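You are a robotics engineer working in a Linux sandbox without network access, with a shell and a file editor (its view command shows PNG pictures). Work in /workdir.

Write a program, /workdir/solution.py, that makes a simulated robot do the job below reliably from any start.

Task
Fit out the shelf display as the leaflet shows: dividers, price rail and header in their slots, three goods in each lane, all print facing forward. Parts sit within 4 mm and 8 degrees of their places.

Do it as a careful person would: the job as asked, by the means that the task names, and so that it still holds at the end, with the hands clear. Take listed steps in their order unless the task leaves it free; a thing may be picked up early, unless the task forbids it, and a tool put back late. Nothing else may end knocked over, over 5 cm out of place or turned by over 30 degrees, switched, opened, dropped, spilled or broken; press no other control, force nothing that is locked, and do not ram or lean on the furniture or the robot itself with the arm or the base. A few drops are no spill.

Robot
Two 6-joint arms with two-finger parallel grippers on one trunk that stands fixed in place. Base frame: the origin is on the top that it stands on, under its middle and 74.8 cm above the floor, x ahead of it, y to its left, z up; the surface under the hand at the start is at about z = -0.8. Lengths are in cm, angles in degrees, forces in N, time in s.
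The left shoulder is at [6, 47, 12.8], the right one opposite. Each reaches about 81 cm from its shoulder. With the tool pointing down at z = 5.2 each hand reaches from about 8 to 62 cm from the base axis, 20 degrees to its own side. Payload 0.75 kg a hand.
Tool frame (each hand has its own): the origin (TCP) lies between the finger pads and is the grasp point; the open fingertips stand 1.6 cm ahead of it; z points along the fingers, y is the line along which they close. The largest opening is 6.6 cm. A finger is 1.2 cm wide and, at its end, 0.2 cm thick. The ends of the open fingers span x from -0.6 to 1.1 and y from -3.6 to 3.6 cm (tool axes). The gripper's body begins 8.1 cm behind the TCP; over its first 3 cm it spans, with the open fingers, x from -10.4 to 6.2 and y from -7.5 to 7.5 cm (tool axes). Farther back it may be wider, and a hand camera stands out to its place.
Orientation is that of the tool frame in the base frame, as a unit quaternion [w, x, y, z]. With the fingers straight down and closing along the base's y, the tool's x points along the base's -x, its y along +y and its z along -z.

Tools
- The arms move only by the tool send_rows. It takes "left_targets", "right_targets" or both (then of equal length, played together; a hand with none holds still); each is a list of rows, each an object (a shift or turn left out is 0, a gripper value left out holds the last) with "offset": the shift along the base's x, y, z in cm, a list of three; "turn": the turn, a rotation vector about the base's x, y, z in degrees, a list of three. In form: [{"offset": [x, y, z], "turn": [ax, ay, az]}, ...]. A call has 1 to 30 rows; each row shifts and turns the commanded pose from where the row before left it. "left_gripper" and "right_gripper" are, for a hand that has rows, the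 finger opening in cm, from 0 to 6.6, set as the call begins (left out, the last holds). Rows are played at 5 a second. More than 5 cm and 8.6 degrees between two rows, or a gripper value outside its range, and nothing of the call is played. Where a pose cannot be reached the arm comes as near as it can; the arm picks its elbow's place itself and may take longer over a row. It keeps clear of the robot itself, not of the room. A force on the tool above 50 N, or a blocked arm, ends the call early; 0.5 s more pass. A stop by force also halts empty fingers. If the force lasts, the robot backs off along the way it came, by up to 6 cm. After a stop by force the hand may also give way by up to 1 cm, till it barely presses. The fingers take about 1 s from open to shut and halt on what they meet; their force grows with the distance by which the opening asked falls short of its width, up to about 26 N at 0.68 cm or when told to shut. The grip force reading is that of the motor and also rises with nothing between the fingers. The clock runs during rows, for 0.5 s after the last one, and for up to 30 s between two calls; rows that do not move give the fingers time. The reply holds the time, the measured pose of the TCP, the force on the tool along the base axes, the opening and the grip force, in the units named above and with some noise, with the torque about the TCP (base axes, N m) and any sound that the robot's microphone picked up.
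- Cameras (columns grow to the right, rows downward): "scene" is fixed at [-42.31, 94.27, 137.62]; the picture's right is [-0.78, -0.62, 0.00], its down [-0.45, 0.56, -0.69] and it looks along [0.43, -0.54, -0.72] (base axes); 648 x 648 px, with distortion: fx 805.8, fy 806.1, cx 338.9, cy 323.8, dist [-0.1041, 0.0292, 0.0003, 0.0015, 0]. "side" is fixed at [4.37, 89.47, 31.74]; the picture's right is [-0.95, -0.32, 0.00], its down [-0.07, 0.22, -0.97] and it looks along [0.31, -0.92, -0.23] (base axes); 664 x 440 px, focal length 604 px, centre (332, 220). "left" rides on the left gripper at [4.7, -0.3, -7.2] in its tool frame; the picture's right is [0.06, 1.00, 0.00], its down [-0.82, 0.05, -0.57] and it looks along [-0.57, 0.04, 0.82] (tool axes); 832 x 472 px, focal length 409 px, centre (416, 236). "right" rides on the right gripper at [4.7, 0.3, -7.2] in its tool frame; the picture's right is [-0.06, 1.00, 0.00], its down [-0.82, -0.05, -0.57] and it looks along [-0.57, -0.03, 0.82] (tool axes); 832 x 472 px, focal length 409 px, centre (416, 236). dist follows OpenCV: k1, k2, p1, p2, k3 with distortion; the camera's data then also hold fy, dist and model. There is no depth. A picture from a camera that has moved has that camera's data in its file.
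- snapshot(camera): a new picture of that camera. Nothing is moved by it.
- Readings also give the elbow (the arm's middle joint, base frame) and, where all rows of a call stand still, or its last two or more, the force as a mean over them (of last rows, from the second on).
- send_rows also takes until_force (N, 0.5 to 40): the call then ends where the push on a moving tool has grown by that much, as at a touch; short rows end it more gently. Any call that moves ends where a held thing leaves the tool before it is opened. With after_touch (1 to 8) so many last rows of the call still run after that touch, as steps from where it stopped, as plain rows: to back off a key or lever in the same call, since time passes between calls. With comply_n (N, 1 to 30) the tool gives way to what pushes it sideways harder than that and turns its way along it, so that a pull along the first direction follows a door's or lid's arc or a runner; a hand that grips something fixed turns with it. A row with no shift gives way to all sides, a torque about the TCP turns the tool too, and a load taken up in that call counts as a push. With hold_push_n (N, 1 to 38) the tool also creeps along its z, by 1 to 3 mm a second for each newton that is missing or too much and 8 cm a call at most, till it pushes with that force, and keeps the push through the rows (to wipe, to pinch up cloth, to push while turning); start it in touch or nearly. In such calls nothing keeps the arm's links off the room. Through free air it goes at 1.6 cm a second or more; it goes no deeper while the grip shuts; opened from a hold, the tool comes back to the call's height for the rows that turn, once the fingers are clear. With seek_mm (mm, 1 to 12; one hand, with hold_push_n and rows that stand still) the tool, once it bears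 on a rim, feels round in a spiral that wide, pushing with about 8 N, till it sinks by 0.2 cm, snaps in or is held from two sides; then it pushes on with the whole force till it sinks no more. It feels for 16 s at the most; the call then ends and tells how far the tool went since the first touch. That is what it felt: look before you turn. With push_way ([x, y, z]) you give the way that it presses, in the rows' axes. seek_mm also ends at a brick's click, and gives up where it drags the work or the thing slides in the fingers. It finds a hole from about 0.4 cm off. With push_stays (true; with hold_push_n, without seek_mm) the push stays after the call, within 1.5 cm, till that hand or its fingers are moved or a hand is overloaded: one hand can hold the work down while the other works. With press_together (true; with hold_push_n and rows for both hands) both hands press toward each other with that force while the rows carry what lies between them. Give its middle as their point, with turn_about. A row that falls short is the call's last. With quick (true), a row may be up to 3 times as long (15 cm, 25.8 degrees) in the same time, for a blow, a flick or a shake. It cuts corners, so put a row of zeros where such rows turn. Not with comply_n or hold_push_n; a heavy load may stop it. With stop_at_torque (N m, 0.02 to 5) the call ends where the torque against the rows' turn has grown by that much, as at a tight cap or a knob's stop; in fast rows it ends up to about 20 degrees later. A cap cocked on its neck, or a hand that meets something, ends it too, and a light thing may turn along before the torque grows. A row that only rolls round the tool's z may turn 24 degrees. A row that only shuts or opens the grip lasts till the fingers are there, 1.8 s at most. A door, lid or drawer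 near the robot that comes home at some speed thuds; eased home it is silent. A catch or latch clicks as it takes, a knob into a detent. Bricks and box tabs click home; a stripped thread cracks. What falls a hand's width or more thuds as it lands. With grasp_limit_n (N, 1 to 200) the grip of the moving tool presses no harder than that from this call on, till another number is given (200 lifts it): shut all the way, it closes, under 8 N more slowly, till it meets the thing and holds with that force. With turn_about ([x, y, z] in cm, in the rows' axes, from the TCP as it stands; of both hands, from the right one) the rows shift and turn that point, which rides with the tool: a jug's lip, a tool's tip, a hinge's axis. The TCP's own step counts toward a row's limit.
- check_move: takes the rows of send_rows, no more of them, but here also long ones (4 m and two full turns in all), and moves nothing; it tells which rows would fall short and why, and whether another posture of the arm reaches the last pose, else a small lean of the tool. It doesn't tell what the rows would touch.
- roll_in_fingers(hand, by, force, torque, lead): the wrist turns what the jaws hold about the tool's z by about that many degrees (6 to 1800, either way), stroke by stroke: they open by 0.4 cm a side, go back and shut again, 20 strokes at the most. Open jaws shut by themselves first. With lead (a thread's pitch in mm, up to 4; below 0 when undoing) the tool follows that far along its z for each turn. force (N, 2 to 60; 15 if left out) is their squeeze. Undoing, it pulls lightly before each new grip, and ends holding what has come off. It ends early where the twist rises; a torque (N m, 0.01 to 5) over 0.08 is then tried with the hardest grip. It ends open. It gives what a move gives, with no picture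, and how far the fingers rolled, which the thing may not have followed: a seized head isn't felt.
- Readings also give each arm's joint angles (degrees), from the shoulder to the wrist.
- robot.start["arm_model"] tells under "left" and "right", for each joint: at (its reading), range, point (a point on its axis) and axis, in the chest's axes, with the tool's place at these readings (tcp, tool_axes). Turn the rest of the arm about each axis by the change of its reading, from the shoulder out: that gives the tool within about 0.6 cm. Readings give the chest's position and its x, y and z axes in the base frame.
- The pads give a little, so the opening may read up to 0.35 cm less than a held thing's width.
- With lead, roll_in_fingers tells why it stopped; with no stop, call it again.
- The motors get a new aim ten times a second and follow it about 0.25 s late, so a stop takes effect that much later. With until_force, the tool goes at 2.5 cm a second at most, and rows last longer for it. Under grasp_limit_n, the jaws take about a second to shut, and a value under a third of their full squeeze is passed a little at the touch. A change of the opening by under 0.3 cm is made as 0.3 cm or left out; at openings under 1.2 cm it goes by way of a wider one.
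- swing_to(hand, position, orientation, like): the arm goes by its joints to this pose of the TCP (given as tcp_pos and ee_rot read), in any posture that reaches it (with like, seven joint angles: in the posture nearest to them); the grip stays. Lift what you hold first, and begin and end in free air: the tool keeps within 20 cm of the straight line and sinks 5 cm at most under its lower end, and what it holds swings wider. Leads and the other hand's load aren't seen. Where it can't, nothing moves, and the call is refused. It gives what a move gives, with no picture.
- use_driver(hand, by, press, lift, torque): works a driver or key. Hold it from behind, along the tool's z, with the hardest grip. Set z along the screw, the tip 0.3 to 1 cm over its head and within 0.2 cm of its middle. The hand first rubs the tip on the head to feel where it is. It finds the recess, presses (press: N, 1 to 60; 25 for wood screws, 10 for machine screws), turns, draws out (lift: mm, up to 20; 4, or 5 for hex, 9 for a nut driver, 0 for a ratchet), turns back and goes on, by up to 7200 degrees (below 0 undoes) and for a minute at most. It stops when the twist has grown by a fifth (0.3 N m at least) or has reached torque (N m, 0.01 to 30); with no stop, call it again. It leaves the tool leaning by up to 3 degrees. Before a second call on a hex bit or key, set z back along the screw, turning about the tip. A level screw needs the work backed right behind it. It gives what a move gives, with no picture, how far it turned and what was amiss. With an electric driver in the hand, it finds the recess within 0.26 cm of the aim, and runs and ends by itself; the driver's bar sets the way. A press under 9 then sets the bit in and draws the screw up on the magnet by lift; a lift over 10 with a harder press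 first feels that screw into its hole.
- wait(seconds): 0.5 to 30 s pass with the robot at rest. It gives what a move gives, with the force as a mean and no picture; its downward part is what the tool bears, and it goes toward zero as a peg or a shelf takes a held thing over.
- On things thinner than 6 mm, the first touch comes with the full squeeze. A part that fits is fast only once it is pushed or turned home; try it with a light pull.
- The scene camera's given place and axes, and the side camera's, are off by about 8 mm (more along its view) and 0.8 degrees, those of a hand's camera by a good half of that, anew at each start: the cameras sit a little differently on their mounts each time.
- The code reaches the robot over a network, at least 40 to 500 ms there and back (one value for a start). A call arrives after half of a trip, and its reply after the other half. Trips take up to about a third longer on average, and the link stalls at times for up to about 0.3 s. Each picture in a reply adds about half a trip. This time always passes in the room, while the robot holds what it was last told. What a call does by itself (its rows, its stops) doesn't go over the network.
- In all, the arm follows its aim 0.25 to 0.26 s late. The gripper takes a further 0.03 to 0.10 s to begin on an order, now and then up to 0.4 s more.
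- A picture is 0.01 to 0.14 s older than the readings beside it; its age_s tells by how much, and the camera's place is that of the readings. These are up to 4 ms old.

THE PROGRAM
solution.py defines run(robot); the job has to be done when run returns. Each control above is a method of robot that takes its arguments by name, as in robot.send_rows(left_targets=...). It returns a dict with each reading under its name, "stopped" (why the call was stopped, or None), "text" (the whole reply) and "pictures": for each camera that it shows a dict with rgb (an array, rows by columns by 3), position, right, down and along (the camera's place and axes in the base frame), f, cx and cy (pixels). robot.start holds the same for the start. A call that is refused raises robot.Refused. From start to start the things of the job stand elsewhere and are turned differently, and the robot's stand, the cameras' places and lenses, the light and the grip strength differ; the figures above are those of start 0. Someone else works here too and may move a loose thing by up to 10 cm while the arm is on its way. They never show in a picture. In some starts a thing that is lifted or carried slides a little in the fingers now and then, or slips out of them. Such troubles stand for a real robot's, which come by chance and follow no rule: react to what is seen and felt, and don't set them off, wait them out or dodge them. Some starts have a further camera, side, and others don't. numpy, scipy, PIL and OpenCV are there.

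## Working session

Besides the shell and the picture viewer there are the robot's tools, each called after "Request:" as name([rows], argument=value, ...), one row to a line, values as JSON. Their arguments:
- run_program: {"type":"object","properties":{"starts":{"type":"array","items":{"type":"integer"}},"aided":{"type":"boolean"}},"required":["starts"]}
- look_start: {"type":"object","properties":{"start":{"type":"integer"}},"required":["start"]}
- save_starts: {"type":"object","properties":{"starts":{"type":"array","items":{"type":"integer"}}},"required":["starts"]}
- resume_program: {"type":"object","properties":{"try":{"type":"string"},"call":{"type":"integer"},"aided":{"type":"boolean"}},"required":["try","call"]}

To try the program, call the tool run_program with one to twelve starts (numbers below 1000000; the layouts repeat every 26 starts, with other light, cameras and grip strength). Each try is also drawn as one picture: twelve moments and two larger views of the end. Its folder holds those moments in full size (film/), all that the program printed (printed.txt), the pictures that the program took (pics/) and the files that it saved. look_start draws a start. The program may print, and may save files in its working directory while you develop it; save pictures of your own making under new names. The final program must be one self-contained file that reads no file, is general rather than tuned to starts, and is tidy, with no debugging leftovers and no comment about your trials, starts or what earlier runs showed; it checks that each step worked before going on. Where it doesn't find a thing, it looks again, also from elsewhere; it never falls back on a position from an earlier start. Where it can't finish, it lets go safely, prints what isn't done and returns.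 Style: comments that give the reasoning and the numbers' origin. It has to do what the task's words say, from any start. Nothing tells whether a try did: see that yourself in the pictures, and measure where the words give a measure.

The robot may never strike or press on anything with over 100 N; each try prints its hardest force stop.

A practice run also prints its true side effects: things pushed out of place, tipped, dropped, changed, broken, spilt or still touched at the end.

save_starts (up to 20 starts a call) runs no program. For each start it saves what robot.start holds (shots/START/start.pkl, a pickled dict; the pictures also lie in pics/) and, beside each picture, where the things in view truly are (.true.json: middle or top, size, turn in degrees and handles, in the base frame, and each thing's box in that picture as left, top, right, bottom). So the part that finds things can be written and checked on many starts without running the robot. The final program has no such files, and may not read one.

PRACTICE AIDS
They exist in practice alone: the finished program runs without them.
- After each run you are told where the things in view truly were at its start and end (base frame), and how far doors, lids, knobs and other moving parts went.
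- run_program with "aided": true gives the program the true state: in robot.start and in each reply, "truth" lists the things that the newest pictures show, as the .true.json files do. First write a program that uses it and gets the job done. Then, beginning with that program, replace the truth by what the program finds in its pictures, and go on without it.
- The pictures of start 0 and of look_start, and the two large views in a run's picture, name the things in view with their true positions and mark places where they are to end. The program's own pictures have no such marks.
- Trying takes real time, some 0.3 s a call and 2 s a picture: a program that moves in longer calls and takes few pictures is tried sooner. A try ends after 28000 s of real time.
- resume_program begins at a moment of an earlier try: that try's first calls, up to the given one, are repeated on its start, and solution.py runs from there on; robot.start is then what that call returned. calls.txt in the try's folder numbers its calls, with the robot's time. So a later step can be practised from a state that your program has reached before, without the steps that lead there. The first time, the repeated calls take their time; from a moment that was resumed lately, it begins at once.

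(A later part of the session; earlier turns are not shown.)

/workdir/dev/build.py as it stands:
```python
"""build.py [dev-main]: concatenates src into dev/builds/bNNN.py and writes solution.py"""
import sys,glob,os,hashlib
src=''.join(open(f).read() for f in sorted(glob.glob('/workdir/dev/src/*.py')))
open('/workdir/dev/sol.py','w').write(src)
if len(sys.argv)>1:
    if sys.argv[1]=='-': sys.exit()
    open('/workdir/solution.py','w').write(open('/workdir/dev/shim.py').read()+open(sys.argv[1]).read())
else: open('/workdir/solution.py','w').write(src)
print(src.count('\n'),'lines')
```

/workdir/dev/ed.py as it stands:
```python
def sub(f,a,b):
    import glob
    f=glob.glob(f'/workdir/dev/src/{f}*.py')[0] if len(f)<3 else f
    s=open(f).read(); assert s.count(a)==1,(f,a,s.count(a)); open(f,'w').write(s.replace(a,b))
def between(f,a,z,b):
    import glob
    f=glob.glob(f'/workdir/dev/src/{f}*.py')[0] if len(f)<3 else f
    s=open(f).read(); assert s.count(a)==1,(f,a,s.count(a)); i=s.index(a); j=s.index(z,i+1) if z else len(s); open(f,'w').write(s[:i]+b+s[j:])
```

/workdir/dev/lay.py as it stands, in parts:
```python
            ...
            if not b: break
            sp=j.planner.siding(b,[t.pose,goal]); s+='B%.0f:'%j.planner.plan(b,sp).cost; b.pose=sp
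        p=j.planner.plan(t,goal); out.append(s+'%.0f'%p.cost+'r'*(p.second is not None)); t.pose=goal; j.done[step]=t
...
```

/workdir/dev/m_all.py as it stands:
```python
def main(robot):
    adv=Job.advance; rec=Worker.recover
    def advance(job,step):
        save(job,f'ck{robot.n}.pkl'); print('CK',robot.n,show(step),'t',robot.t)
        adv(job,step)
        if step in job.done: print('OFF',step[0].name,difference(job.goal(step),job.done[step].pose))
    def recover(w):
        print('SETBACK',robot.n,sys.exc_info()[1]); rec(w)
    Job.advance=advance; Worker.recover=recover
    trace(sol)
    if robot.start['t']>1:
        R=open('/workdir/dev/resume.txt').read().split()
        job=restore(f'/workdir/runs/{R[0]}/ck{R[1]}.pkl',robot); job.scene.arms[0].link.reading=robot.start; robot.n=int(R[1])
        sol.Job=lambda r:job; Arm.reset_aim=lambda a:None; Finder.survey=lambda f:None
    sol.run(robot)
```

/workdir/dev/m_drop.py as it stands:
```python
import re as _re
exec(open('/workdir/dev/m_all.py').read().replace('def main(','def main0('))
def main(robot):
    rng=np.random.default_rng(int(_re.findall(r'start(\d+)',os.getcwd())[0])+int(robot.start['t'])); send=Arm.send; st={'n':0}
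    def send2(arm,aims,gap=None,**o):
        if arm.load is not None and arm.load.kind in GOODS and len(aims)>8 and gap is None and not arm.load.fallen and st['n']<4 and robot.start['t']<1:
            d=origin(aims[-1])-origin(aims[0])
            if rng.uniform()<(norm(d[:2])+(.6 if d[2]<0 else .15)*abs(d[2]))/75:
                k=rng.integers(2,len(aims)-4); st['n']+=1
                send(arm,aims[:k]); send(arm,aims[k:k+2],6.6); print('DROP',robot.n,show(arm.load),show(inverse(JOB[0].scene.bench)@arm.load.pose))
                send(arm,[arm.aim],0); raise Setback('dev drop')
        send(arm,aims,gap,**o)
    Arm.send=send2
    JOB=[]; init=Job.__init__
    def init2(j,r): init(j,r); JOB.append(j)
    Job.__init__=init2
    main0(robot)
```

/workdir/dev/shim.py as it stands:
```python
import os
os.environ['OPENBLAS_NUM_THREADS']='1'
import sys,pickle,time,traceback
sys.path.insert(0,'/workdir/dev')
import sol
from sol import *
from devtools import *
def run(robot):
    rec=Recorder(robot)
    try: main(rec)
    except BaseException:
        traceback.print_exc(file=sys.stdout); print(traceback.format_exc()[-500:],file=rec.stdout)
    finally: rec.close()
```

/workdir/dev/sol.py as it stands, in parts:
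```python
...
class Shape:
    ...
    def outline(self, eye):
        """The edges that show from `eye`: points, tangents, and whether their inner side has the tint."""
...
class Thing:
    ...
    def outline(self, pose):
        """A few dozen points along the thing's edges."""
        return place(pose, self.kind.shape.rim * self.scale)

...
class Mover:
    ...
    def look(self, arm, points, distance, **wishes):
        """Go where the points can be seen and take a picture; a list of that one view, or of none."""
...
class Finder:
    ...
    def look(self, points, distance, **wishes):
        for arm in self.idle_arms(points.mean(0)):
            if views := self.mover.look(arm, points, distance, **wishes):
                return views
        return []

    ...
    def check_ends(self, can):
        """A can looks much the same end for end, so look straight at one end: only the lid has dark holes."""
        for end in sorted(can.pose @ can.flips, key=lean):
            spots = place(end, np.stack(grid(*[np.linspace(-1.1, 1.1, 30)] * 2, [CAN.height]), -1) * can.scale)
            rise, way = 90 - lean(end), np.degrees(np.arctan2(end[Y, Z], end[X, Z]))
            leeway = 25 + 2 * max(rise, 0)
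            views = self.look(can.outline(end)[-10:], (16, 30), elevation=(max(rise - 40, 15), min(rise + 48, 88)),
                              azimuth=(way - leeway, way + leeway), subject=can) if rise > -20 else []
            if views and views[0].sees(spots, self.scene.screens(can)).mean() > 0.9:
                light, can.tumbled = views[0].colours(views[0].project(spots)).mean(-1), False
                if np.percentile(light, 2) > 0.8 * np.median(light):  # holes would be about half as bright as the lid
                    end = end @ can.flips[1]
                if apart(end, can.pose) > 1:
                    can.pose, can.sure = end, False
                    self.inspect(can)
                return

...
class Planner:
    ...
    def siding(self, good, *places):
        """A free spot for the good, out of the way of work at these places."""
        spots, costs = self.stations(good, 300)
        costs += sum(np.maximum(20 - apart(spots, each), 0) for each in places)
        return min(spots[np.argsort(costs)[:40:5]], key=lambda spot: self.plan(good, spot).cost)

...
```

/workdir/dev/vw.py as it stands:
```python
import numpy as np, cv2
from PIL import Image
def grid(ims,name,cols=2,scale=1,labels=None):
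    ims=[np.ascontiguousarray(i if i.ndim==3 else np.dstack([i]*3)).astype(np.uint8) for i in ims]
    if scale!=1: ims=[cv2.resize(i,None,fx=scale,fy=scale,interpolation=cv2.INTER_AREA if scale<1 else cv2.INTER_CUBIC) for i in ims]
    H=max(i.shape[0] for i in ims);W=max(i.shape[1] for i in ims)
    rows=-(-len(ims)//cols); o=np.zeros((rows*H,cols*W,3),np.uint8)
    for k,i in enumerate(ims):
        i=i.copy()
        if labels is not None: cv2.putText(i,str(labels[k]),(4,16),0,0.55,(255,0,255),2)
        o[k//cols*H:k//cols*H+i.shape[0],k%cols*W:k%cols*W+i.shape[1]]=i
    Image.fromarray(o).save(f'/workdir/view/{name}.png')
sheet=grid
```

```bash
cd /workdir/dev && PYTHONPATH=. python3 - <<'EOF'
from ed import *
sub('i','self.look(can.outline(end)[-10:], (16, 30)','self.look(spots[::31], (16, 30)')
sub('lay.py','j.planner.siding(b,[t.pose,goal])','j.planner.siding(b,b.pose,t.pose,goal)')
EOF
python3 build.py m_drop.py; ls ../shots; rm -rf ../runs/023* ../runs/025*/pics; (timeout 500 python3 lay.py $(ls ../shots | sort -n | head -13) > /tmp/l1.txt 2>&1 &) ; timeout 500 python3 lay.py $(ls ../shots | sort -n | tail -n +14) > /tmp/l2.txt 2>&1; sleep 20; cat /tmp/l1.txt /tmp/l2.txt
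```

```text
2223 lines
0
1
10
11
13
14
15
16
17
18
19
2
20
21
22
23
24
25
3
4
5
6
7
8
9
0 shy -46.8 B1:7r 3 1 1 9r 1 2 1 2 3 2 1 6r 2 5
1 shy -43.3 8r 6 2 1 9r 1 3 1 1 6r 2 5r 4 4 5
2 shy -40.4 7r 9r 5 2 9r 1 2 1 1 3 2 2 3 2 9
3 shy -47.3 10r 2 1 1 10r 1 6r 3 2 5 3 4 6r 3 4
4 shy -46.0 9r 7 2 1 13r 1 6r 2 3 4 4 4 6r 3 7
5 shy -44.1 8r 5 1 1 9r 1 4 2 1 6r 2 1 6r 2 5
6 shy -40.9 7r 8r 3 1 9r 1 2 1 2 2 2 2 2 2 10
7 shy -40.0 8r 5 3 4 12r 1 2 2 1 2 3 3 3 4 3
8 shy -41.9 9r 4 1 1 9r 2 5r 2 1 4 3 2 6r 3 4
9 shy -45.4 9r 5 1 1 9r 1 3 3 1 3 3 1 6r 7 5
10 shy -41.9 8r 6 1 1 9r 1 3 3 1 2 3 2 3 3 4
11 shy -43.6 9r 3 1 1 9r 1 5 3 1 6r 3 5 6r 3 3
13 shy -44.8 7r 4 1 1 10r 1 2 1 1 3 3 2 3 3 5
14 shy -40.0 7r 8r 5 1 13r 1 2 1 1 2 2 2 2 3 9
15 shy -44.4 9r 3 1 1 9r 2 1 2 1 5r 2 1 7r 2 4
16 shy -44.3 B1:10r 3 1 1 9r 1 1 3 1 4 4 1 5 5 4
17 shy -40.1 8r 8r 5 3 11r 1 1 1 1 1 3 2 2 4 9r
18 shy -44.7 12r 3 1 1 11r 2 1 3 1 4 3 1 5r 2 4
19 shy -44.2 9r 5 1 1 9r 1 1 2 1 5r 3 2 3 3 5
20 shy -43.1 10r 8r 2 1 10r 1 1 1 1 2 3 1 6r 3 5
21 shy -44.0 7r 8 3 2 9r 1 2 1 1 3 2 5 2 2 10
22 shy -38.9 7r 7r 6 3 9r 1 1 1 1 2 2 5r 2 3 9r
23 shy -47.6 13r 3 1 1 11r 2 1 3 2 6r 4 3 8r 4 5
24 shy -44.6 12r 3 1 1 11r 2 5r 2 2 4 4 6r 5r 4 4
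25 shy -39.6 8r 11r 5 1 11r 1 2 1 1 2 3 2 2 3 7
```

```bash
cd /workdir/dev && python3 build.py m_all.py
```

```text
2223 lines
```

Request:
run_program(starts=[42,43,44,45,46,47,48,50,51], aided=true)

```text
start 42: the program ran to its end; ended at 1875 s after 704 calls; force stops 0; side effects: none; picture: runs/027_start42/film.png
truly, at the start (base frame, cm): shelf divider middle [23.1, 36.3, 2.8], turned 10.0 degrees; shelf divider middle [23.7, 32.5, 2.8], turned 10.0 degrees; shelf divider middle [24.4, 28.7, 2.8], turned 10.0 degrees; shelf divider middle [25.1, 24.9, 2.8], turned 10.0 degrees; price rail middle [36.6, 32.8, 1.7], turned -80.0 degrees; header board middle [41.1, 33.6, 9.6], turned -80.0 degrees; dish soap bottle middle [16.8, 2.8, 6.2], turned -61.0 degrees; dish soap bottle middle [13.2, -10.6, 6.2], turned -2.0 degrees; dish soap bottle middle [42.3, -13.7, 6.2], turned 94.0 degrees; scouring powder can middle [20.9, -39.8, 5.2], turned 144.0 degrees; scouring powder can middle [38.7, -35.9, 5.2], turned 150.0 degrees; scouring powder can middle [60.5, -25.9, 5.2], turned -25.0 degrees; soap pad box middle [31.2, -18.3, 4.2], turned -64.0 degrees; soap pad box middle [45.3, -20.7, 4.2], turned 98.0 degrees; soap pad box middle [21.3, -7.4, 4.2], turned -30.0 degrees; leaflet middle [59.8, 4.5, 13.7], turned -80.0 degrees
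truly, at the end (base frame, cm): shelf divider middle [32.9, 12.5, 2.8], turned 10.0 degrees; shelf divider middle [36.3, -6.4, 2.8], turned 10.0 degrees; shelf divider middle [34.1, 6.2, 2.8], turned 10.0 degrees; shelf divider middle [35.2, -0.2, 2.8], turned 10.0 degrees; price rail middle [26.8, 1.6, 1.7], turned -80.0 degrees; header board middle [41.1, 33.6, 9.6], turned -80.0 degrees; dish soap bottle middle [38.4, 10.1, 7.8], turned -82.0 degrees; dish soap bottle middle [3.5, -8.5, 1.8], turned -107.0 degrees; dish soap bottle middle [42.3, -13.7, 6.2], turned 94.0 degrees; scouring powder can middle [20.9, -39.8, 5.2], turned 144.0 degrees; scouring powder can middle [39.5, 3.9, 6.7], turned -80.0 degrees; scouring powder can middle [60.5, -25.9, 5.2], turned -25.0 degrees; soap pad box middle [40.9, -2.3, 5.8], turned -80.0 degrees; soap pad box middle [35.8, -3.2, 5.8], turned -81.0 degrees; soap pad box middle [15.1, 13.2, 4.2], turned -42.0 degrees

start 43: the program ran to its end; ended at 2087 s after 936 calls; force stops 0; side effects: none; picture: runs/027_start43/film.png
truly, at the start (base frame, cm): shelf divider middle [34.6, 23.2, 3.2], turned -13.0 degrees; shelf divider middle [33.7, 19.5, 3.2], turned -13.0 degrees; shelf divider middle [32.9, 15.7, 3.2], turned -13.0 degrees; shelf divider middle [32.0, 12.0, 3.2], turned -13.0 degrees; price rail middle [45.7, 14.7, 2.2], turned -103.0 degrees; header board middle [50.2, 13.7, 10.0], turned -103.0 degrees; dish soap bottle middle [17.5, -14.2, 6.7], turned 96.0 degrees; dish soap bottle middle [27.1, -32.8, 6.7], turned -134.0 degrees; dish soap bottle middle [-2.1, -18.2, 6.7], turned -157.0 degrees; scouring powder can middle [17.9, -22.4, 5.6], turned 163.0 degrees; scouring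 powder can middle [12.4, -58.8, 5.6], turned 131.0 degrees; scouring powder can middle [-4.6, -28.3, 5.6], turned 60.0 degrees; soap pad box middle [20.3, 0.2, 4.6], turned 67.0 degrees; soap pad box middle [47.0, -41.2, 4.6], turned -75.0 degrees; soap pad box middle [38.5, -58.3, 4.6], turned 85.0 degrees; leaflet middle [57.5, -16.2, 13.0], turned -103.0 degrees
truly, at the end (base frame, cm): shelf divider middle [34.3, -2.6, 3.2], turned -13.0 degrees; shelf divider middle [30.0, -21.2, 3.2], turned -13.0 degrees; shelf divider middle [32.9, -8.8, 3.2], turned -13.0 degrees; shelf divider middle [31.5, -15.0, 3.2], turned -13.0 degrees; price rail middle [24.6, -10.1, 2.2], turned -103.0 degrees; header board middle [40.1, -13.7, 10.0], turned -103.0 degrees; dish soap bottle middle [33.8, -5.8, 8.2], turned -104.0 degrees; dish soap bottle middle [38.3, -6.8, 8.2], turned -103.0 degrees; dish soap bottle middle [28.7, -4.6, 8.2], turned -104.0 degrees; scouring powder can middle [37.0, -12.9, 7.1], turned -103.0 degrees; scouring powder can middle [27.4, -10.7, 7.1], turned -105.0 degrees; scouring powder can middle [32.2, -11.9, 7.1], turned -103.0 degrees; soap pad box middle [30.7, -18.1, 6.2], turned -103.0 degrees; soap pad box middle [25.9, -17.0, 6.2], turned -103.0 degrees; soap pad box middle [35.7, -19.2, 6.2], turned -103.0 degrees; leaflet middle [57.5, -16.2, 13.0], turned -103.0 degrees

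start 44: the program ran to its end; ended at 1945 s after 769 calls; force stops 0; side effects: none; picture: runs/027_start44/film.png
truly, at the start (base frame, cm): shelf divider middle [26.7, 36.0, 3.3], turned 8.0 degrees; shelf divider middle [27.2, 32.2, 3.3], turned 8.0 degrees; shelf divider middle [27.7, 28.5, 3.3], turned 8.0 degrees; shelf divider middle [28.3, 24.7, 3.3], turned 8.0 degrees; price rail middle [40.0, 32.2, 2.3], turned -82.0 degrees; header board middle [44.6, 32.8, 10.1], turned -82.0 degrees; dish soap bottle middle [35.4, -47.8, 6.7], turned 124.0 degrees; dish soap bottle middle [37.1, -29.1, 6.7], turned 165.0 degrees; dish soap bottle middle [22.8, 5.2, 6.7], turned 18.0 degrees; scouring powder can middle [35.2, -21.8, 5.7], turned -167.0 degrees; scouring powder can middle [44.4, -16.3, 5.7], turned -137.0 degrees; scouring powder can middle [25.0, -11.2, 5.7], turned 31.0 degrees; soap pad box middle [13.7, -3.6, 4.7], turned 116.0 degrees; soap pad box middle [11.0, -15.2, 4.7], turned -103.0 degrees; soap pad box middle [43.0, -39.3, 4.7], turned 91.0 degrees; leaflet middle [60.1, -1.9, 13.9], turned -83.0 degrees
truly, at the end (base frame, cm): shelf divider middle [35.6, 11.7, 3.3], turned 8.0 degrees; shelf divider middle [36.6, 5.5, 3.3], turned 8.0 degrees; shelf divider middle [37.5, -0.7, 3.3], turned 8.0 degrees; shelf divider middle [38.4, -6.9, 3.3], turned 8.0 degrees; price rail middle [29.4, 1.3, 2.3], turned -82.0 degrees; header board middle [44.6, 32.8, 10.1], turned -82.0 degrees; dish soap bottle middle [39.4, -52.6, 2.3], turned -117.0 degrees; dish soap bottle middle [36.1, 8.5, 8.2], turned -81.0 degrees; dish soap bottle middle [41.0, 9.2, 8.2], turned -82.0 degrees; scouring powder can middle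 [35.2, -21.8, 5.7], turned -167.0 degrees; scouring powder can middle [37.1, 2.4, 7.2], turned -81.0 degrees; scouring powder can middle [41.8, 3.2, 7.2], turned -82.0 degrees; soap pad box middle [37.7, -3.7, 6.2], turned -82.0 degrees; soap pad box middle [42.7, -3.1, 6.2], turned -81.0 degrees; soap pad box middle [33.0, -4.4, 6.2], turned -82.0 degrees; leaflet middle [60.1, -1.9, 13.9], turned -83.0 degrees

start 45: the program ran to its end; ended at 1811 s after 738 calls; force stops 0; side effects: none; picture: runs/027_start45/film.png
truly, at the start (base frame, cm): shelf divider middle [28.1, 33.6, 3.1], turned 3.0 degrees; shelf divider middle [28.3, 29.5, 3.1], turned 3.0 degrees; shelf divider middle [28.6, 25.3, 3.1], turned 3.0 degrees; shelf divider middle [28.8, 21.2, 3.1], turned 3.0 degrees; price rail middle [40.9, 28.1, 2.0], turned -87.0 degrees; header board middle [45.9, 28.4, 10.5], turned -87.0 degrees; dish soap bottle middle [22.7, -30.8, 6.8], turned -126.0 degrees; dish soap bottle middle [21.7, -20.9, 6.8], turned 136.0 degrees; dish soap bottle middle [17.2, 2.0, 6.8], turned -127.0 degrees; scouring powder can middle [44.1, -23.0, 5.7], turned 87.0 degrees; scouring powder can middle [43.8, -32.0, 5.7], turned -131.0 degrees; scouring powder can middle [23.2, -12.5, 5.7], turned 117.0 degrees; soap pad box middle [23.6, -41.7, 4.6], turned 87.0 degrees; soap pad box middle [57.3, -30.8, 4.6], turned -3.0 degrees; soap pad box middle [37.4, -47.6, 4.6], turned -18.0 degrees; leaflet middle [59.1, -3.5, 11.7], turned -84.0 degrees
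truly, at the end (base frame, cm): shelf divider middle [35.0, 9.1, 3.1], turned 3.0 degrees; shelf divider middle [35.4, 2.1, 3.1], turned 3.0 degrees; shelf divider middle [36.2, -11.5, 3.1], turned 3.0 degrees; shelf divider middle [35.8, -4.7, 3.1], turned 3.0 degrees; price rail middle [27.2, -1.7, 2.0], turned -87.0 degrees; header board middle [44.7, -0.8, 10.5], turned -87.0 degrees; dish soap bottle middle [29.9, 5.4, 8.5], turned -87.0 degrees; dish soap bottle middle [35.4, 5.6, 8.5], turned -88.0 degrees; dish soap bottle middle [40.6, 5.9, 8.5], turned -88.0 degrees; scouring powder can middle [30.4, -1.5, 7.4], turned -87.0 degrees; scouring powder can middle [40.9, -0.9, 7.4], turned -86.0 degrees; scouring powder can middle [35.5, -1.2, 7.4], turned -87.0 degrees; soap pad box middle [36.0, -8.1, 6.3], turned -87.0 degrees; soap pad box middle [30.5, -8.4, 6.3], turned -87.0 degrees; soap pad box middle [41.3, -7.8, 6.3], turned -87.0 degrees; leaflet middle [59.1, -3.5, 11.7], turned -84.0 degrees

start 46: the program ran to its end; ended at 2003 s after 796 calls; force stops 0; side effects: none; picture: runs/027_start46/film.png
truly, at the start (base frame, cm): shelf divider middle [26.3, 29.8, 2.7], turned -3.0 degrees; shelf divider middle [26.1, 26.0, 2.7], turned -3.0 degrees; shelf divider middle [26.0, 22.2, 2.7], turned -3.0 degrees; shelf divider middle [25.8, 18.3, 2.7], turned -3.0 degrees; price rail middle [38.8, 23.4, 1.7], turned -93.0 degrees; header board middle [43.3, 23.2, 9.4], turned -93.0 degrees; dish soap bottle middle [46.6, -52.8, 6.1], turned 104.0 degrees; dish soap bottle middle [15.2, -31.8, 6.1], turned -54.0 degrees; dish soap bottle middle [37.0, -32.6, 6.1], turned -136.0 degrees; scouring powder can middle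 [15.5, -11.2, 5.1], turned -115.0 degrees; scouring powder can middle [20.0, -23.6, 5.1], turned 52.0 degrees; scouring powder can middle [46.2, -42.9, 5.1], turned 43.0 degrees; soap pad box middle [38.0, -20.2, 4.1], turned -9.0 degrees; soap pad box middle [30.5, -20.4, 4.1], turned 2.0 degrees; soap pad box middle [26.8, -37.2, 4.1], turned -124.0 degrees; leaflet middle [54.3, -13.2, 13.2], turned -91.0 degrees
truly, at the end (base frame, cm): shelf divider middle [30.6, 4.3, 2.7], turned -3.0 degrees; shelf divider middle [30.3, -2.1, 2.7], turned -3.0 degrees; shelf divider middle [29.9, -8.3, 2.7], turned -3.0 degrees; shelf divider middle [29.6, -14.6, 2.7], turned -3.0 degrees; price rail middle [22.4, -4.8, 1.7], turned -93.0 degrees; header board middle [38.2, -5.6, 9.4], turned -93.0 degrees; dish soap bottle middle [30.4, 1.1, 7.6], turned -93.0 degrees; dish soap bottle middle [25.7, 1.4, 7.6], turned -92.0 degrees; dish soap bottle middle [35.4, 0.8, 7.6], turned -93.0 degrees; scouring powder can middle [35.1, -5.4, 6.6], turned -93.0 degrees; scouring powder can middle [30.2, -5.2, 6.6], turned -90.0 degrees; scouring powder can middle [25.4, -5.0, 6.6], turned -91.0 degrees; soap pad box middle [34.7, -11.8, 5.6], turned -93.0 degrees; soap pad box middle [29.8, -11.5, 5.6], turned -93.0 degrees; soap pad box middle [25.1, -11.2, 5.6], turned -93.0 degrees; leaflet middle [54.3, -13.2, 13.2], turned -91.0 degrees

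start 47: the program ran to its end; ended at 2031 s after 866 calls; force stops 0; side effects: none; picture: runs/027_start47/film.png
truly, at the start (base frame, cm): shelf divider middle [34.9, 29.9, 3.0], turned -5.0 degrees; shelf divider middle [34.6, 25.7, 3.0], turned -5.0 degrees; shelf divider middle [34.3, 21.6, 3.0], turned -5.0 degrees; shelf divider middle [33.9, 17.5, 3.0], turned -5.0 degrees; price rail middle [46.9, 22.7, 1.9], turned -95.0 degrees; header board middle [51.9, 22.3, 10.4], turned -95.0 degrees; dish soap bottle middle [28.8, -55.1, 6.7], turned -174.0 degrees; dish soap bottle middle [29.2, -23.0, 6.7], turned -1.0 degrees; dish soap bottle middle [46.2, -27.8, 6.7], turned 39.0 degrees; scouring powder can middle [22.0, 5.4, 5.6], turned -108.0 degrees; scouring powder can middle [25.1, -36.5, 5.6], turned 83.0 degrees; scouring powder can middle [34.6, -32.5, 5.6], turned -80.0 degrees; soap pad box middle [18.3, -15.8, 4.5], turned -108.0 degrees; soap pad box middle [61.5, -35.7, 4.5], turned 63.0 degrees; soap pad box middle [46.9, -43.3, 4.5], turned -77.0 degrees; leaflet middle [63.5, -2.6, 12.6], turned -96.0 degrees
truly, at the end (base frame, cm): shelf divider middle [38.5, 4.6, 3.0], turned -4.0 degrees; shelf divider middle [37.3, -9.1, 3.0], turned -5.0 degrees; shelf divider middle [36.7, -15.9, 3.0], turned -5.0 degrees; shelf divider middle [37.8, -2.3, 3.0], turned -4.0 degrees; price rail middle [29.2, -4.9, 1.9], turned -94.0 degrees; header board middle [46.6, -6.4, 10.4], turned -95.0 degrees; dish soap bottle middle [32.7, 1.7, 8.4], turned -94.0 degrees; dish soap bottle middle [43.6, 0.8, 8.4], turned -94.0 degrees; dish soap bottle middle [38.2, 1.2, 8.4], turned -95.0 degrees; scouring powder can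 middle [37.6, -5.5, 7.2], turned -94.0 degrees; scouring powder can middle [32.3, -5.1, 7.2], turned -95.0 degrees; scouring powder can middle [43.1, -6.1, 7.2], turned -94.0 degrees; soap pad box middle [37.1, -12.7, 6.2], turned -95.0 degrees; soap pad box middle [31.7, -12.3, 6.2], turned -94.0 degrees; soap pad box middle [42.5, -12.9, 6.2], turned -95.0 degrees

start 48: the program ran to its end; ended at 2538 s after 1029 calls; force stops 0; side effects: none; picture: runs/027_start48/film.png
truly, at the start (base frame, cm): shelf divider middle [35.9, 23.3, 2.9], turned -7.0 degrees; shelf divider middle [35.5, 19.5, 2.9], turned -7.0 degrees; shelf divider middle [35.0, 15.8, 2.9], turned -7.0 degrees; shelf divider middle [34.6, 12.1, 2.9], turned -7.0 degrees; price rail middle [47.9, 16.2, 1.9], turned -97.0 degrees; header board middle [52.4, 15.7, 9.5], turned -97.0 degrees; dish soap bottle middle [41.9, -45.7, 6.2], turned -4.0 degrees; dish soap bottle middle [36.2, -37.9, 6.2], turned -147.0 degrees; dish soap bottle middle [19.6, -49.5, 6.2], turned 173.0 degrees; scouring powder can middle [21.8, -17.4, 5.2], turned -121.0 degrees; scouring powder can middle [14.4, -11.4, 5.2], turned 21.0 degrees; scouring powder can middle [55.2, -48.6, 5.2], turned 128.0 degrees; soap pad box middle [27.4, -31.6, 4.3], turned -44.0 degrees; soap pad box middle [13.3, -31.1, 4.3], turned -76.0 degrees; soap pad box middle [43.5, -30.0, 4.3], turned -24.0 degrees; leaflet middle [61.8, -17.7, 13.3], turned -97.0 degrees
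truly, at the end (base frame, cm): shelf divider middle [38.4, -2.6, 2.9], turned -7.0 degrees; shelf divider middle [36.9, -14.8, 2.9], turned -7.0 degrees; shelf divider middle [37.7, -8.7, 2.9], turned -7.0 degrees; shelf divider middle [36.2, -20.9, 2.9], turned -7.0 degrees; price rail middle [29.8, -10.8, 1.9], turned -97.0 degrees; header board middle [45.4, -12.7, 9.5], turned -97.0 degrees; dish soap bottle middle [38.0, -5.5, 7.7], turned -97.0 degrees; dish soap bottle middle [42.9, -6.0, 7.7], turned -98.0 degrees; dish soap bottle middle [33.2, -5.0, 7.7], turned -97.0 degrees; scouring powder can middle [37.3, -11.8, 6.7], turned -96.0 degrees; scouring powder can middle [42.1, -12.3, 6.7], turned -97.0 degrees; scouring powder can middle [32.6, -11.1, 6.7], turned -97.0 degrees; soap pad box middle [36.5, -17.7, 5.8], turned -96.0 degrees; soap pad box middle [31.9, -17.6, 5.8], turned -97.0 degrees; soap pad box middle [41.3, -18.5, 5.8], turned -97.0 degrees; leaflet middle [62.8, -17.9, 13.3], turned -94.0 degrees

start 50: the program ran to its end; ended at 2278 s after 1010 calls; force stops 0; side effects: none; picture: runs/027_start50/film.png
truly, at the start (base frame, cm): shelf divider middle [27.5, 36.2, 3.2], turned 8.0 degrees; shelf divider middle [28.0, 32.5, 3.2], turned 8.0 degrees; shelf divider middle [28.5, 28.8, 3.2], turned 8.0 degrees; shelf divider middle [29.0, 25.2, 3.2], turned 8.0 degrees; price rail middle [40.9, 32.3, 2.2], turned -82.0 degrees; header board middle [45.4, 32.9, 9.7], turned -82.0 degrees; dish soap bottle middle [45.3, -24.7, 6.5], turned -83.0 degrees; dish soap bottle middle [20.9, -35.7, 6.5], turned -133.0 degrees; dish soap bottle middle [42.2, -43.6, 6.5], turned 1.0 degrees; scouring powder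 can middle [30.5, -40.7, 5.5], turned -71.0 degrees; scouring powder can middle [50.6, -32.9, 5.5], turned 31.0 degrees; scouring powder can middle [25.1, -19.8, 5.5], turned -41.0 degrees; soap pad box middle [20.9, -10.3, 4.6], turned -57.0 degrees; soap pad box middle [39.4, -16.7, 4.6], turned 32.0 degrees; soap pad box middle [60.2, -29.2, 4.6], turned 63.0 degrees; leaflet middle [59.6, 2.6, 12.8], turned -85.0 degrees
truly, at the end (base frame, cm): shelf divider middle [37.2, 5.6, 3.2], turned 8.0 degrees; shelf divider middle [38.7, -6.4, 3.2], turned 8.0 degrees; shelf divider middle [36.4, 11.7, 3.2], turned 7.0 degrees; shelf divider middle [38.0, -0.4, 3.2], turned 8.0 degrees; price rail middle [30.1, 1.7, 2.2], turned -82.0 degrees; header board middle [45.4, 3.6, 9.7], turned -82.0 degrees; dish soap bottle middle [41.6, 9.4, 8.0], turned -81.0 degrees; dish soap bottle middle [36.6, 8.6, 8.0], turned -85.0 degrees; dish soap bottle middle [32.0, 8.2, 8.0], turned -83.0 degrees; scouring powder can middle [37.7, 2.7, 7.0], turned -82.0 degrees; scouring powder can middle [32.8, 2.1, 7.0], turned -82.0 degrees; scouring powder can middle [42.2, 3.3, 7.0], turned -83.0 degrees; soap pad box middle [43.1, -2.7, 6.0], turned -82.0 degrees; soap pad box middle [38.3, -3.4, 6.0], turned -82.0 degrees; soap pad box middle [33.4, -4.1, 6.0], turned -83.0 degrees

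start 51: the program ran to its end; ended at 1787 s after 801 calls; force stops 0; side effects: none; picture: runs/027_start51/film.png
truly, at the start (base frame, cm): shelf divider middle [28.1, 29.7, 2.8], turned 5.0 degrees; shelf divider middle [28.4, 25.8, 2.8], turned 5.0 degrees; shelf divider middle [28.8, 21.9, 2.8], turned 5.0 degrees; shelf divider middle [29.1, 18.0, 2.8], turned 5.0 degrees; price rail middle [41.2, 25.0, 1.7], turned -85.0 degrees; header board middle [45.9, 25.4, 9.7], turned -85.0 degrees; dish soap bottle middle [15.4, -10.2, 6.3], turned 23.0 degrees; dish soap bottle middle [26.9, -27.0, 6.3], turned -90.0 degrees; dish soap bottle middle [46.2, -52.3, 6.3], turned 171.0 degrees; scouring powder can middle [23.8, -0.8, 5.2], turned -20.0 degrees; scouring powder can middle [35.2, -48.8, 5.2], turned -102.0 degrees; scouring powder can middle [25.2, -36.8, 5.2], turned 21.0 degrees; soap pad box middle [21.4, -19.0, 4.2], turned 166.0 degrees; soap pad box middle [41.5, -25.3, 4.2], turned -151.0 degrees; soap pad box middle [22.8, -51.2, 4.2], turned 50.0 degrees; leaflet middle [61.7, -7.2, 13.5], turned -84.0 degrees
truly, at the end (base frame, cm): shelf divider middle [37.0, -7.7, 2.8], turned 5.0 degrees; shelf divider middle [35.9, 5.1, 2.8], turned 5.0 degrees; shelf divider middle [36.4, -1.3, 2.8], turned 5.0 degrees; shelf divider middle [37.5, -14.2, 2.8], turned 5.0 degrees; price rail middle [28.8, -5.2, 1.7], turned -85.0 degrees; header board middle [45.0, -3.8, 9.7], turned -85.0 degrees; dish soap bottle middle [41.1, 2.4, 7.8], turned -85.0 degrees; dish soap bottle middle [31.3, 1.6, 7.8], turned -85.0 degrees; dish soap bottle middle [36.3, 1.9, 7.8], turned -84.0 degrees; scouring powder can middle [41.7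, -4.2, 6.7], turned -85.0 degrees; scouring powder can middle [36.8, -4.5, 6.7], turned -85.0 degrees; scouring powder can middle [31.7, -4.9, 6.7], turned -85.0 degrees; soap pad box middle [37.2, -11.0, 5.8], turned -86.0 degrees; soap pad box middle [42.6, -10.5, 5.8], turned -85.0 degrees; soap pad box middle [32.4, -11.4, 5.8], turned -85.0 degrees; leaflet middle [61.7, -7.2, 13.5], turned -84.0 degrees
```

```bash
cd /workdir/dev && python3 jd.py 027; cat seg.sh; head -12 pv.py
```

```text
== 027_start42 FAIL  ['calls 704']
    SB the right arm stopped: stopped in row 10 (right hand): the h [526] 
    SB there is no way to get a bottle to its place [548, 557, 563, 570] 23
    note 526  (right hand): the held thing left the tool 1
== 027_start43 DONE worst bot9:0.22 box5:0.17 bot6:0.11 ang 2(can) ['calls 936']
    SB something holds the right hand up [304] 
    SB a price rail has moved [318] 
    SB the right arm stopped: stopped in row 1 (right hand): the he [653] 
    note 653  (right hand): the held thing left the tool 1
== 027_start44 FAIL  ['calls 769']
    SB the right arm stopped: stopped in row 13 (right hand): the h [638] 
    SB there is no way to get a bottle to its place [653, 659, 664, 669] 23
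    note 638 heard: thud 1
    note 638  (right hand): the held thing left the tool 1
== 027_start45 DONE worst hea14:0.27 bot9:0.18 box11:0.16 ang 2(hea) ['calls 738']
== 027_start46 DONE worst box11:0.20 can13:0.18 bot12:0.14 ang 2(can) ['calls 796']
    note 1 head pan, tilt: [-5.9, 56.3] 610
== 027_start47 DONE worst box11:0.26 box8:0.21 box5:0.19 ang 1(hea) ['calls 866']
== 027_start48 DONE worst box11:0.34 bot6:0.22 hea14:0.21 ang 2(hea) ['calls 1029']
    SB the right arm stopped: out of reach [705, 721, 736, 750] 7
    SB something holds the right hand up [883] 
    note 705 the arm would meet the robot's body 7
== 027_start50 DONE worst box11:0.23 bot9:0.23 box5:0.16 ang 2(bot) ['calls 1010']
    SB a box has moved [786] 
== 027_start51 DONE worst box5:0.35 bot12:0.18 box11:0.17 ang 1(bot) ['calls 801']
#!/bin/bash
# seg.sh RUN a b [regex] [width]
awk -v a=$2 -v b=$3 '{split($1,p,"-"); if(p[2]>=a && p[2]<=b && p[1]>=a)print}' /workdir/runs/$1/out.txt | sed -E "s/ #\([0-9, ]*\)//g; s/ -> None//; s/ +/ /g; s/_left/L/g; s/_right/R/g" | grep -E "${4:-.}" | cut -c1-${5:-180}
import sys,glob,cv2
sys.path.insert(0,'/workdir/dev')
from vw import sheet
F=[glob.glob(f'/workdir/runs/{sys.argv[1]}/own/{int(n):03d}_*')[0] for n in sys.argv[2:]]
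sheet([cv2.imread(f)[...,::-1] for f in F],'a',1 if len(F)<2 else 2 if len(F)<7 else 3,1 if len(F)<3 else .8 if len(F)<7 else .6,labels=[f.split('/')[-1] for f in F])
```

```bash
cd /workdir/dev && ./seg.sh 027_start42 505 548 'Worker|pick|take|rise|come_over|go |SETBACK|plan|discover|inspect|make_out|siding' 200 | tail -22; echo; ./seg.sh 027_start44 625 653 'Worker|pick|take|rise|come_over|go |SETBACK|plan|discover|inspect|make_out' 200 | tail -22; ls ../runs/027_start42/own | awk -F_ '$1>527 && $1<549' | tr '\n' ' '; ls ../runs/027_start44/own | awk -F_ '$1>638 && $1<654' | tr '\n' ' '; cat src/j_plan.py
```

```text
 509-509 plan bottle<13.77 -10.58 -0.51 h84.9 l0.0> <34.14 9.17 0.99 h10.0 l0.0> -> [5.189,[right,<0.47 0.00 7.81 h0.0 l170.0>,4.753,0.000],<17.51 -2.74 -0.57 h-20.9 l0.0>,[left,<-0.35 0.00 7.88 h0.0 
 509-509 plan bottle<42.89 -13.91 -0.52 h-178.2 l0.0> <34.14 9.17 0.99 h10.0 l0.0> -> [5.264,[right,<0.00 0.35 7.88 h0.0 l180.0>,4.365,0.000],<18.02 1.51 -0.57 h-24.3 l0.0>,[left,<-0.35 0.00 7.88 h0.0
 509-514 inspect bottle<13.77 -10.58 -0.51 h84.9 l0.0> (0.9s)
 514-514 plan bottle<13.83 -10.67 -0.51 h86.3 l0.0> <34.14 9.17 0.99 h10.0 l0.0> -> [5.092,[right,<0.00 -0.35 7.88 h0.0 l180.0>,4.365,0.000],<17.83 0.86 -0.57 h155.1 l0.0>,[left,<-0.47 0.00 7.81 h180.
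 514-514 plan bottle<13.83 -10.67 -0.51 h86.3 l0.0> <34.14 9.17 0.99 h10.0 l0.0> -> [5.451,[right,<0.00 0.47 7.81 h90.0 l170.0>,4.365,0.000],<17.90 -5.75 -0.57 h-81.6 l0.0>,[left,<0.22 0.00 7.93 h0.0 
 515-519 come_over right <13.36 -10.64 7.30 h176.3 l170.0> 
 514-525 take bottle<13.83 -10.67 -0.51 h86.3 l0.0> [right,<0.00 0.47 7.81 h90.0 l170.0>,4.365,0.000] 
 525-526 rise right -> !! Setback('the right arm stopped: stopped in row 10 (right hand): the held thing left the tool; the commanded pose is now the measured one') 
 514-526 pick bottle<13.83 -10.67 -0.51 h86.3 l0.0> [right,<0.00 0.47 7.81 h90.0 l170.0>,4.365,0.000] -> !! Setback('the right arm stopped: stopped in row 10 (right hand): the held thing left the tool
 527-527 rise left 
 527-528 rise right 
 542-542 make_out bottle<2.32 -7.84 -0.95 h58.3 l36.4> [534R,538R,540R,542R] -> True (2.6s)
 542-542 discover bottle [[-38.459,-8.459],[-24.688,5.312]] [534R,538R,540R,542R] (3.3s)
 542-548 inspect bottle<10.80 -10.17 2.06 h72.9 l91.3> (1.8s)
 548-548 plan bottle<10.75 -10.16 1.97 h74.0 l90.0> <34.14 9.17 0.99 h10.0 l0.0> -> [inf,None,None,None] 
 548-548 plan bottle<10.75 -10.16 1.97 h74.0 l90.0> <34.14 9.17 0.99 h10.0 l0.0> -> [inf,None,None,None] 
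 548-548 plan bottle<10.75 -10.16 1.97 h74.0 l90.0> <34.14 9.17 0.99 h10.0 l0.0> -> [inf,None,None,None] 
 548-548 plan bottle<10.75 -10.16 1.97 h74.0 l90.0> <34.14 9.17 0.99 h10.0 l0.0> -> [inf,None,None,None] 
 548-548 plan bottle<10.75 -10.16 1.97 h74.0 l90.0> <34.14 9.17 0.99 h10.0 l0.0> -> [inf,None,None,None] 
 548-548 plan bottle<10.75 -10.16 1.97 h74.0 l90.0> <34.14 9.17 0.99 h10.0 l0.0> -> [inf,None,None,None] 
 548-548 plan bottle<10.75 -10.16 1.97 h74.0 l90.0> <34.14 9.17 0.99 h10.0 l0.0> -> [inf,None,None,None] 
 548-548 plan bottle<10.75 -10.16 1.97 h74.0 l90.0> <34.14 9.17 0.99 h10.0 l0.0> -> [inf,None,None,None] 

 625-630 inspect bottle<34.95 -47.99 -0.14 h-147.0 l0.0> (0.6s)
 630-630 plan bottle<35.01 -47.88 -0.00 h-148.6 l0.0> <30.79 7.82 1.42 h8.2 l0.0> -> [3.183,[right,<-0.65 0.00 7.48 h180.0 l150.0>,4.671,0.000],None,None] 
 630-630 plan bottle<35.01 -47.88 -0.00 h-148.6 l0.0> <30.79 7.82 1.42 h8.2 l0.0> -> [3.183,[right,<-0.65 0.00 7.48 h180.0 l150.0>,4.671,0.000],None,None] 
 631-632 come_over right <35.57 -47.54 7.48 h31.4 l150.0> 
 630-636 take bottle<35.01 -47.88 -0.00 h-148.6 l0.0> [right,<-0.65 0.00 7.48 h180.0 l150.0>,4.671,0.000] 
 636-638 rise right -> !! Setback('the right arm stopped: stopped in row 13 (right hand): the held thing left the tool; the commanded pose is now the measured one') 
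 630-638 pick bottle<35.01 -47.88 -0.00 h-148.6 l0.0> [right,<-0.65 0.00 7.48 h180.0 l150.0>,4.671,0.000] -> !! Setback('the right arm stopped: stopped in row 13 (right hand): the held thing left the 
 639-639 rise left 
 639-639 rise right 
 649-649 make_out bottle<34.78 -47.06 3.95 h-115.2 l99.4> [643R,645R,647R,649R] -> True (3.0s)
 649-649 discover bottle [[-23.696,6.304],[-64.534,-34.534]] [643R,645R,647R,649R] (3.8s)
 649-653 inspect bottle<35.09 -47.30 2.52 h-145.8 l91.4> (0.9s)
 653-653 plan bottle<35.18 -47.18 2.67 h-144.9 l92.2> <30.79 7.82 1.42 h8.2 l0.0> -> [inf,None,None,None] 
 653-653 plan bottle<35.18 -47.18 2.67 h-144.9 l92.2> <30.79 7.82 1.42 h8.2 l0.0> -> [inf,None,None,None] 
 653-653 plan bottle<35.18 -47.18 2.67 h-144.9 l92.2> <30.79 7.82 1.42 h8.2 l0.0> -> [inf,None,None,None] 
 653-653 plan bottle<35.18 -47.18 2.67 h-144.9 l92.2> <30.79 7.82 1.42 h8.2 l0.0> -> [inf,None,None,None] 
 653-653 plan bottle<35.18 -47.18 2.67 h-144.9 l92.2> <30.79 7.82 1.42 h8.2 l0.0> -> [inf,None,None,None] 
 653-653 plan bottle<35.18 -47.18 2.67 h-144.9 l92.2> <30.79 7.82 1.42 h8.2 l0.0> -> [inf,None,None,None] 
 653-653 plan bottle<35.18 -47.18 2.67 h-144.9 l92.2> <30.79 7.82 1.42 h8.2 l0.0> -> [inf,None,None,None] 
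 653-653 plan bottle<35.18 -47.18 2.67 h-144.9 l92.2> <30.79 7.82 1.42 h8.2 l0.0> -> [inf,None,None,None] 
534_right.png 538_right.png 540_right.png 542_right.png 544_right.png 548_right.png 643_right.png 645_right.png 647_right.png 649_right.png 651_right.png 653_right.png 

# ---------------------------------------------------------------------------
# Choosing grips. Where no one grip serves both for taking a part and for putting
# it in place, goods are set down and taken anew, and panels change hands in the air.
# ---------------------------------------------------------------------------

RISES = np.array([0, 4.5, 8, 12, 17.0])  # out of a slot, over a divider, and at last over all goods
BACK_OFF = 5.5  # takes the fingertips well clear of a panel
RELAY_COST = 3.0  # as much as a hand tilted by 60 degrees at both ends

Grip = namedtuple("Grip", "arm grasp width cost")  # `grasp` is the tool's pose in the part's frame
Plan = namedtuple("Plan", "cost first station second", defaults=(np.inf, None, None, None))


def cheapest_first(costs):
    return np.argsort(costs)[:np.isfinite(costs).sum()]


def posture_costs(arm, tools, required, solids, gaps, strict=True):
    """What each column of tool poses costs the arm; infinite unless the first `required` poses can be had."""
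    joints = arm.joints_for(tools, passes=1)
    reach = joint_room(joints)
    usable = np.flatnonzero((reach[:required] > 3 * strict).all(0))
    room = np.full(tools.shape[1], -1.0)
    if len(usable):
        room[usable] = arm.room(joints[:2, usable], solids, gaps[usable]).min(0) + 0.25 * (not strict)
    # Tilted with its camera on top, the hand still sees what it takes, so that way is the cheaper.
    tilt = (180 - lean(tools[0])) / np.where(tools[0, :, Z, X] > 0, 50, 28)
    costs = tilt**2 + 0.3 / np.maximum(room, 0.05) + 4 / np.maximum(reach[0], 1) + 0.6 * (reach < 2).sum(0)
    return np.where(room > 0.05, costs, np.inf)


class Planner:
    def __init__(self, scene):
        self.scene, self.random = scene, np.random.default_rng(1)
        self.failures = []  # arms and tool poses that have led to a setback

    def costs(self, thing, grips, poses, in_air=False, strict=True):
        """What it costs to take or leave the thing with each grip, at one pose or at one for each."""
        scene, costs = self.scene, np.full(len(grips), np.inf)
        arms, grasps, widths, _ = map(np.array, zip(*grips))
        tools = poses @ grasps
        askew = np.abs(tools[:, Z, Y]) * (not in_air)  # beside a thing that rests, the pads had best be level
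        for arm in scene.arms:
            own = (arms == arm) & (askew < 0.6)
            if own.any() and in_air:
                costs[own] = posture_costs(arm, tools[own] @ shift(z=-np.array([[0], [BACK_OFF]])), 2,
                                           [solid.grown(MARGIN) for solid in scene.obstacles(thing) + scene.goods_layer],
                                           widths[own] + 4)
            elif own.any():
                costs[own] = posture_costs(arm, shift(z=RISES[:, None]) @ tools[own], 2 if thing.kind is HEADER else 3,
                                           scene.obstacles(thing), widths[own] + 0.8, strict)
        for arm, tool in self.failures:
            costs += 1.5 * (arms == arm) * np.exp(-(stride(tools, tool) / 12)**2)
        return costs + 5 * askew

    def carrying(self, grips, starts, ends):
        """What it costs to carry the thing between these poses with each grip."""
        arms, grasps, _, _ = map(np.array, zip(*grips))
        costs = np.zeros(len(grips))
        for arm in set(arms):
            own = arms == arm
            costs[own] = travel(*(arm.joints_for((poses @ grasps)[own], passes=0) for poses in (starts, ends))) / 100
        return np.nan_to_num(costs**2, nan=np.inf)

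    def grips(self, thing, pose, standing=True):
        """All grips on the thing, and what they cost with it at this pose."""
        every = [Grip(arm, *each) for each in thing.grasps(standing) for arm in self.scene.arms]
        return every, self.costs(thing, every, pose) + [grip.cost for grip in every]

    def first_grips(self, thing, standing=True):
        if holder := self.scene.holder(thing):
            return [holder.grip_used._replace(grasp=inverse(holder.hold))], np.zeros(1)
        return self.grips(thing, thing.pose, standing)

    def plan(self, thing, goal):
        """The best way to get the thing to `goal`, from where it rests or as it is held."""
        if thing.kind in GOODS and room_among(self.scene.parts(thing), thing.points(200, goal), 0) < -0.5:
            return Plan()
        plan = self.cheapest(thing, goal)
        return plan if np.isfinite(plan.cost) or not thing.fallen else self.lay_over(thing, goal)

    def lay_over(self, good, goal):
        """A way to lay a fallen good down in the open, so that it can be stood up from there."""
        firsts, taking = self.first_grips(good, standing=False)
        if not np.isfinite(taking).any():
            return Plan()
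        spots, costs = self.stations(good, 2000)
        chosen = self.random.choice(cheapest_first(taking), len(spots))
        firsts = [firsts[k] for k in chosen]
        # It comes to lie with the pads level, on one or the other of the two sides that they leave free.
        spins = np.array([np.degrees(np.arctan2(*grip.grasp[:2, Y])) for grip in firsts])
        depths = good.scale * 2 * good.kind.blocks[0, 2:4] @ [np.cos(np.radians(spins))**2, np.sin(np.radians(spins))**2]
        stations = spots @ shift(z=depths / 2) @ turn(Y, self.random.choice([-90, 90], len(spots))) @ turn(Z, spins) @ inverse(good.middle)
        costs += (RELAY_COST + taking[chosen] + self.costs(good, firsts, stations) + self.carrying(firsts, good.pose, stations)
                  + np.where(room_among(self.scene.screens(good), good.outline(stations), 0) > MARGIN, 0, np.inf))
        best, laid = Plan(), copy.copy(good)
        for k in cheapest_first(costs)[:8]:
            laid.pose = stations[k]
            onward = self.cheapest(laid, goal)
            if costs[k] + onward.cost < best.cost:
                best = Plan(costs[k] + onward.cost, firsts[k], stations[k], onward.first)
        return best

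    def cheapest(self, thing, goal):
        """The cheapest way with one grip, or with one change of grips."""
        # A panel goes into its slots best from an upright hand at its middle.
        care = 3 if thing.kind in PANELS else 1
        firsts, taking = self.first_grips(thing)
        every, leaving = self.grips(thing, goal)
        leaving *= care
        if self.scene.holder(thing):
            direct = care * (firsts[0].cost + self.costs(thing, firsts, goal, strict=False))
        else:
            direct = taking + leaving
        # A good that lies is first stood up in the open, as it may swivel in the fingers on the way.
        direct += np.inf if thing.fallen and lean(thing.pose) > 30 else self.carrying(firsts, thing.pose, goal)
        best = Plan(direct.min(), firsts[direct.argmin()])
        if best.cost > taking.min() + leaving.min() + RELAY_COST:
            best = min(best, self.relay(thing, goal, firsts, taking, every, leaving), key=lambda plan: plan.cost)
        return best

    def relay(self, thing, goal, firsts, taking, seconds, leaving):
        """The cheapest of many random ways to change from one of the first grips to one of the second."""
        in_air, count = thing.kind in PANELS, 2500
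        rows, columns = cheapest_first(taking)[:80], cheapest_first(leaving)[:80]
        firsts, seconds = [firsts[k] for k in rows], [seconds[k] for k in columns]
        pairs = taking[rows, None] + leaving[columns]
        if in_air:
            arms, grasps, _, _ = map(np.array, zip(*seconds))
            balls = hand_balls(grasps, 3.0)
            for row, first in zip(pairs, firsts):
                row[(arms == first.arm) | (room_among(hand_solids(first.grasp, 3.0), *balls) < 0.8)] = np.inf
        if not np.isfinite(pairs).any():
            return Plan()
        odds = np.exp((pairs.min() - pairs.ravel()) / 1.5)
        row, column = np.divmod(self.random.choice(pairs.size, count, p=odds / odds.sum()), len(seconds))
        stations, costs = self.stations(thing, count)
        costs += RELAY_COST + pairs[row, column]
        for grips, chosen, end in ((firsts, row, thing.pose), (seconds, column, goal)):
            if (alive := np.isfinite(costs)).any():
                some = [grips[k] for k in chosen[alive]]
                costs[alive] += 0.5 * self.costs(thing, some, stations[alive], in_air) + self.carrying(some, stations[alive], end)
        for k in cheapest_first(costs):
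            plan = Plan(costs[k], firsts[row[k]], stations[k], seconds[column[k]])
            if not in_air or arms_apart(plan):
                return plan
        return Plan()

    def blocker(self, thing, goal, spares):
        """The good that has to be moved out of the thing's way first, or None. `spares` are also moved for mere ease."""
        scene, things, cost = self.scene, self.scene.things, self.plan(thing, goal).cost
        if cost < 3 * RELAY_COST:
            return None
        goods = [good for good in (spares if np.isfinite(cost) else things) if good.kind in GOODS and good is not thing]
        try:
            for good in sorted(goods, key=lambda good: min(apart(good.pose, thing.pose), apart(good.pose, goal)))[:6]:
                scene.things = [other for other in scene.things if other is not good]
                if self.plan(thing, goal).cost + 1.5 * RELAY_COST < cost:
                    return good
            return None
        finally:
            scene.things = things

    def siding(self, good, *places):
        """A free spot for the good, out of the way of work at these places."""
        spots, costs = self.stations(good, 300)
        costs += sum(np.maximum(20 - apart(spots, each), 0) for each in places)
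        return min(spots[np.argsort(costs)[:40:5]], key=lambda spot: self.plan(good, spot).cost)

    def stations(self, thing, count):
        """Random poses for changing grips, and their costs: free spots of the table, or the air over it."""
        scene, uniform = self.scene, self.random.uniform
        if thing.kind in PANELS:
            poses = (scene.bench @ shift(uniform(-18, 4, count), uniform(-22, 26, count), uniform(18, 30, count))
                     @ turn(Z, uniform(0, 360, count)) @ turn(X, uniform(-35, 35, count)))
            balls = thing.balls(np.eye(4))
            room = room_among(scene.obstacles(thing) + scene.goods_layer, place(poses, balls[:, :3]), balls[:, 3])
            return poses, np.where(room > MARGIN + 0.5, (lean(poses) / 40)**2, np.inf)
        spots = scene.bench @ shift(uniform(-30, 12, 4 * count), uniform(-40, 30, 4 * count))
        room = room_among(scene.screens(thing), place(spots, [[0, 0, 1], [0, 0, 8], [0, 0, 15]]), 3.5 + 1.5)
        best = np.argsort(-room)[:count]
        poses = spots[best] @ turn(Z, uniform(0, 360, count))
        return poses, np.where(room[best] > 0, apart(poses, scene.bench) / 30 - room[best] / FAR + 1, np.inf)


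def arms_apart(plan):
    giver, taker = plan.first.arm, plan.second.arm
    joints = [grip.arm.joints_for(plan.station @ grip.grasp @ shift(z=-np.array([0, BACK_OFF]))) for grip in plan[1::2]]
    return all(taker.room(joints[1], giver.solids(posture, 3.0), 3.0).min() > 0.7 for posture in joints[0])
```

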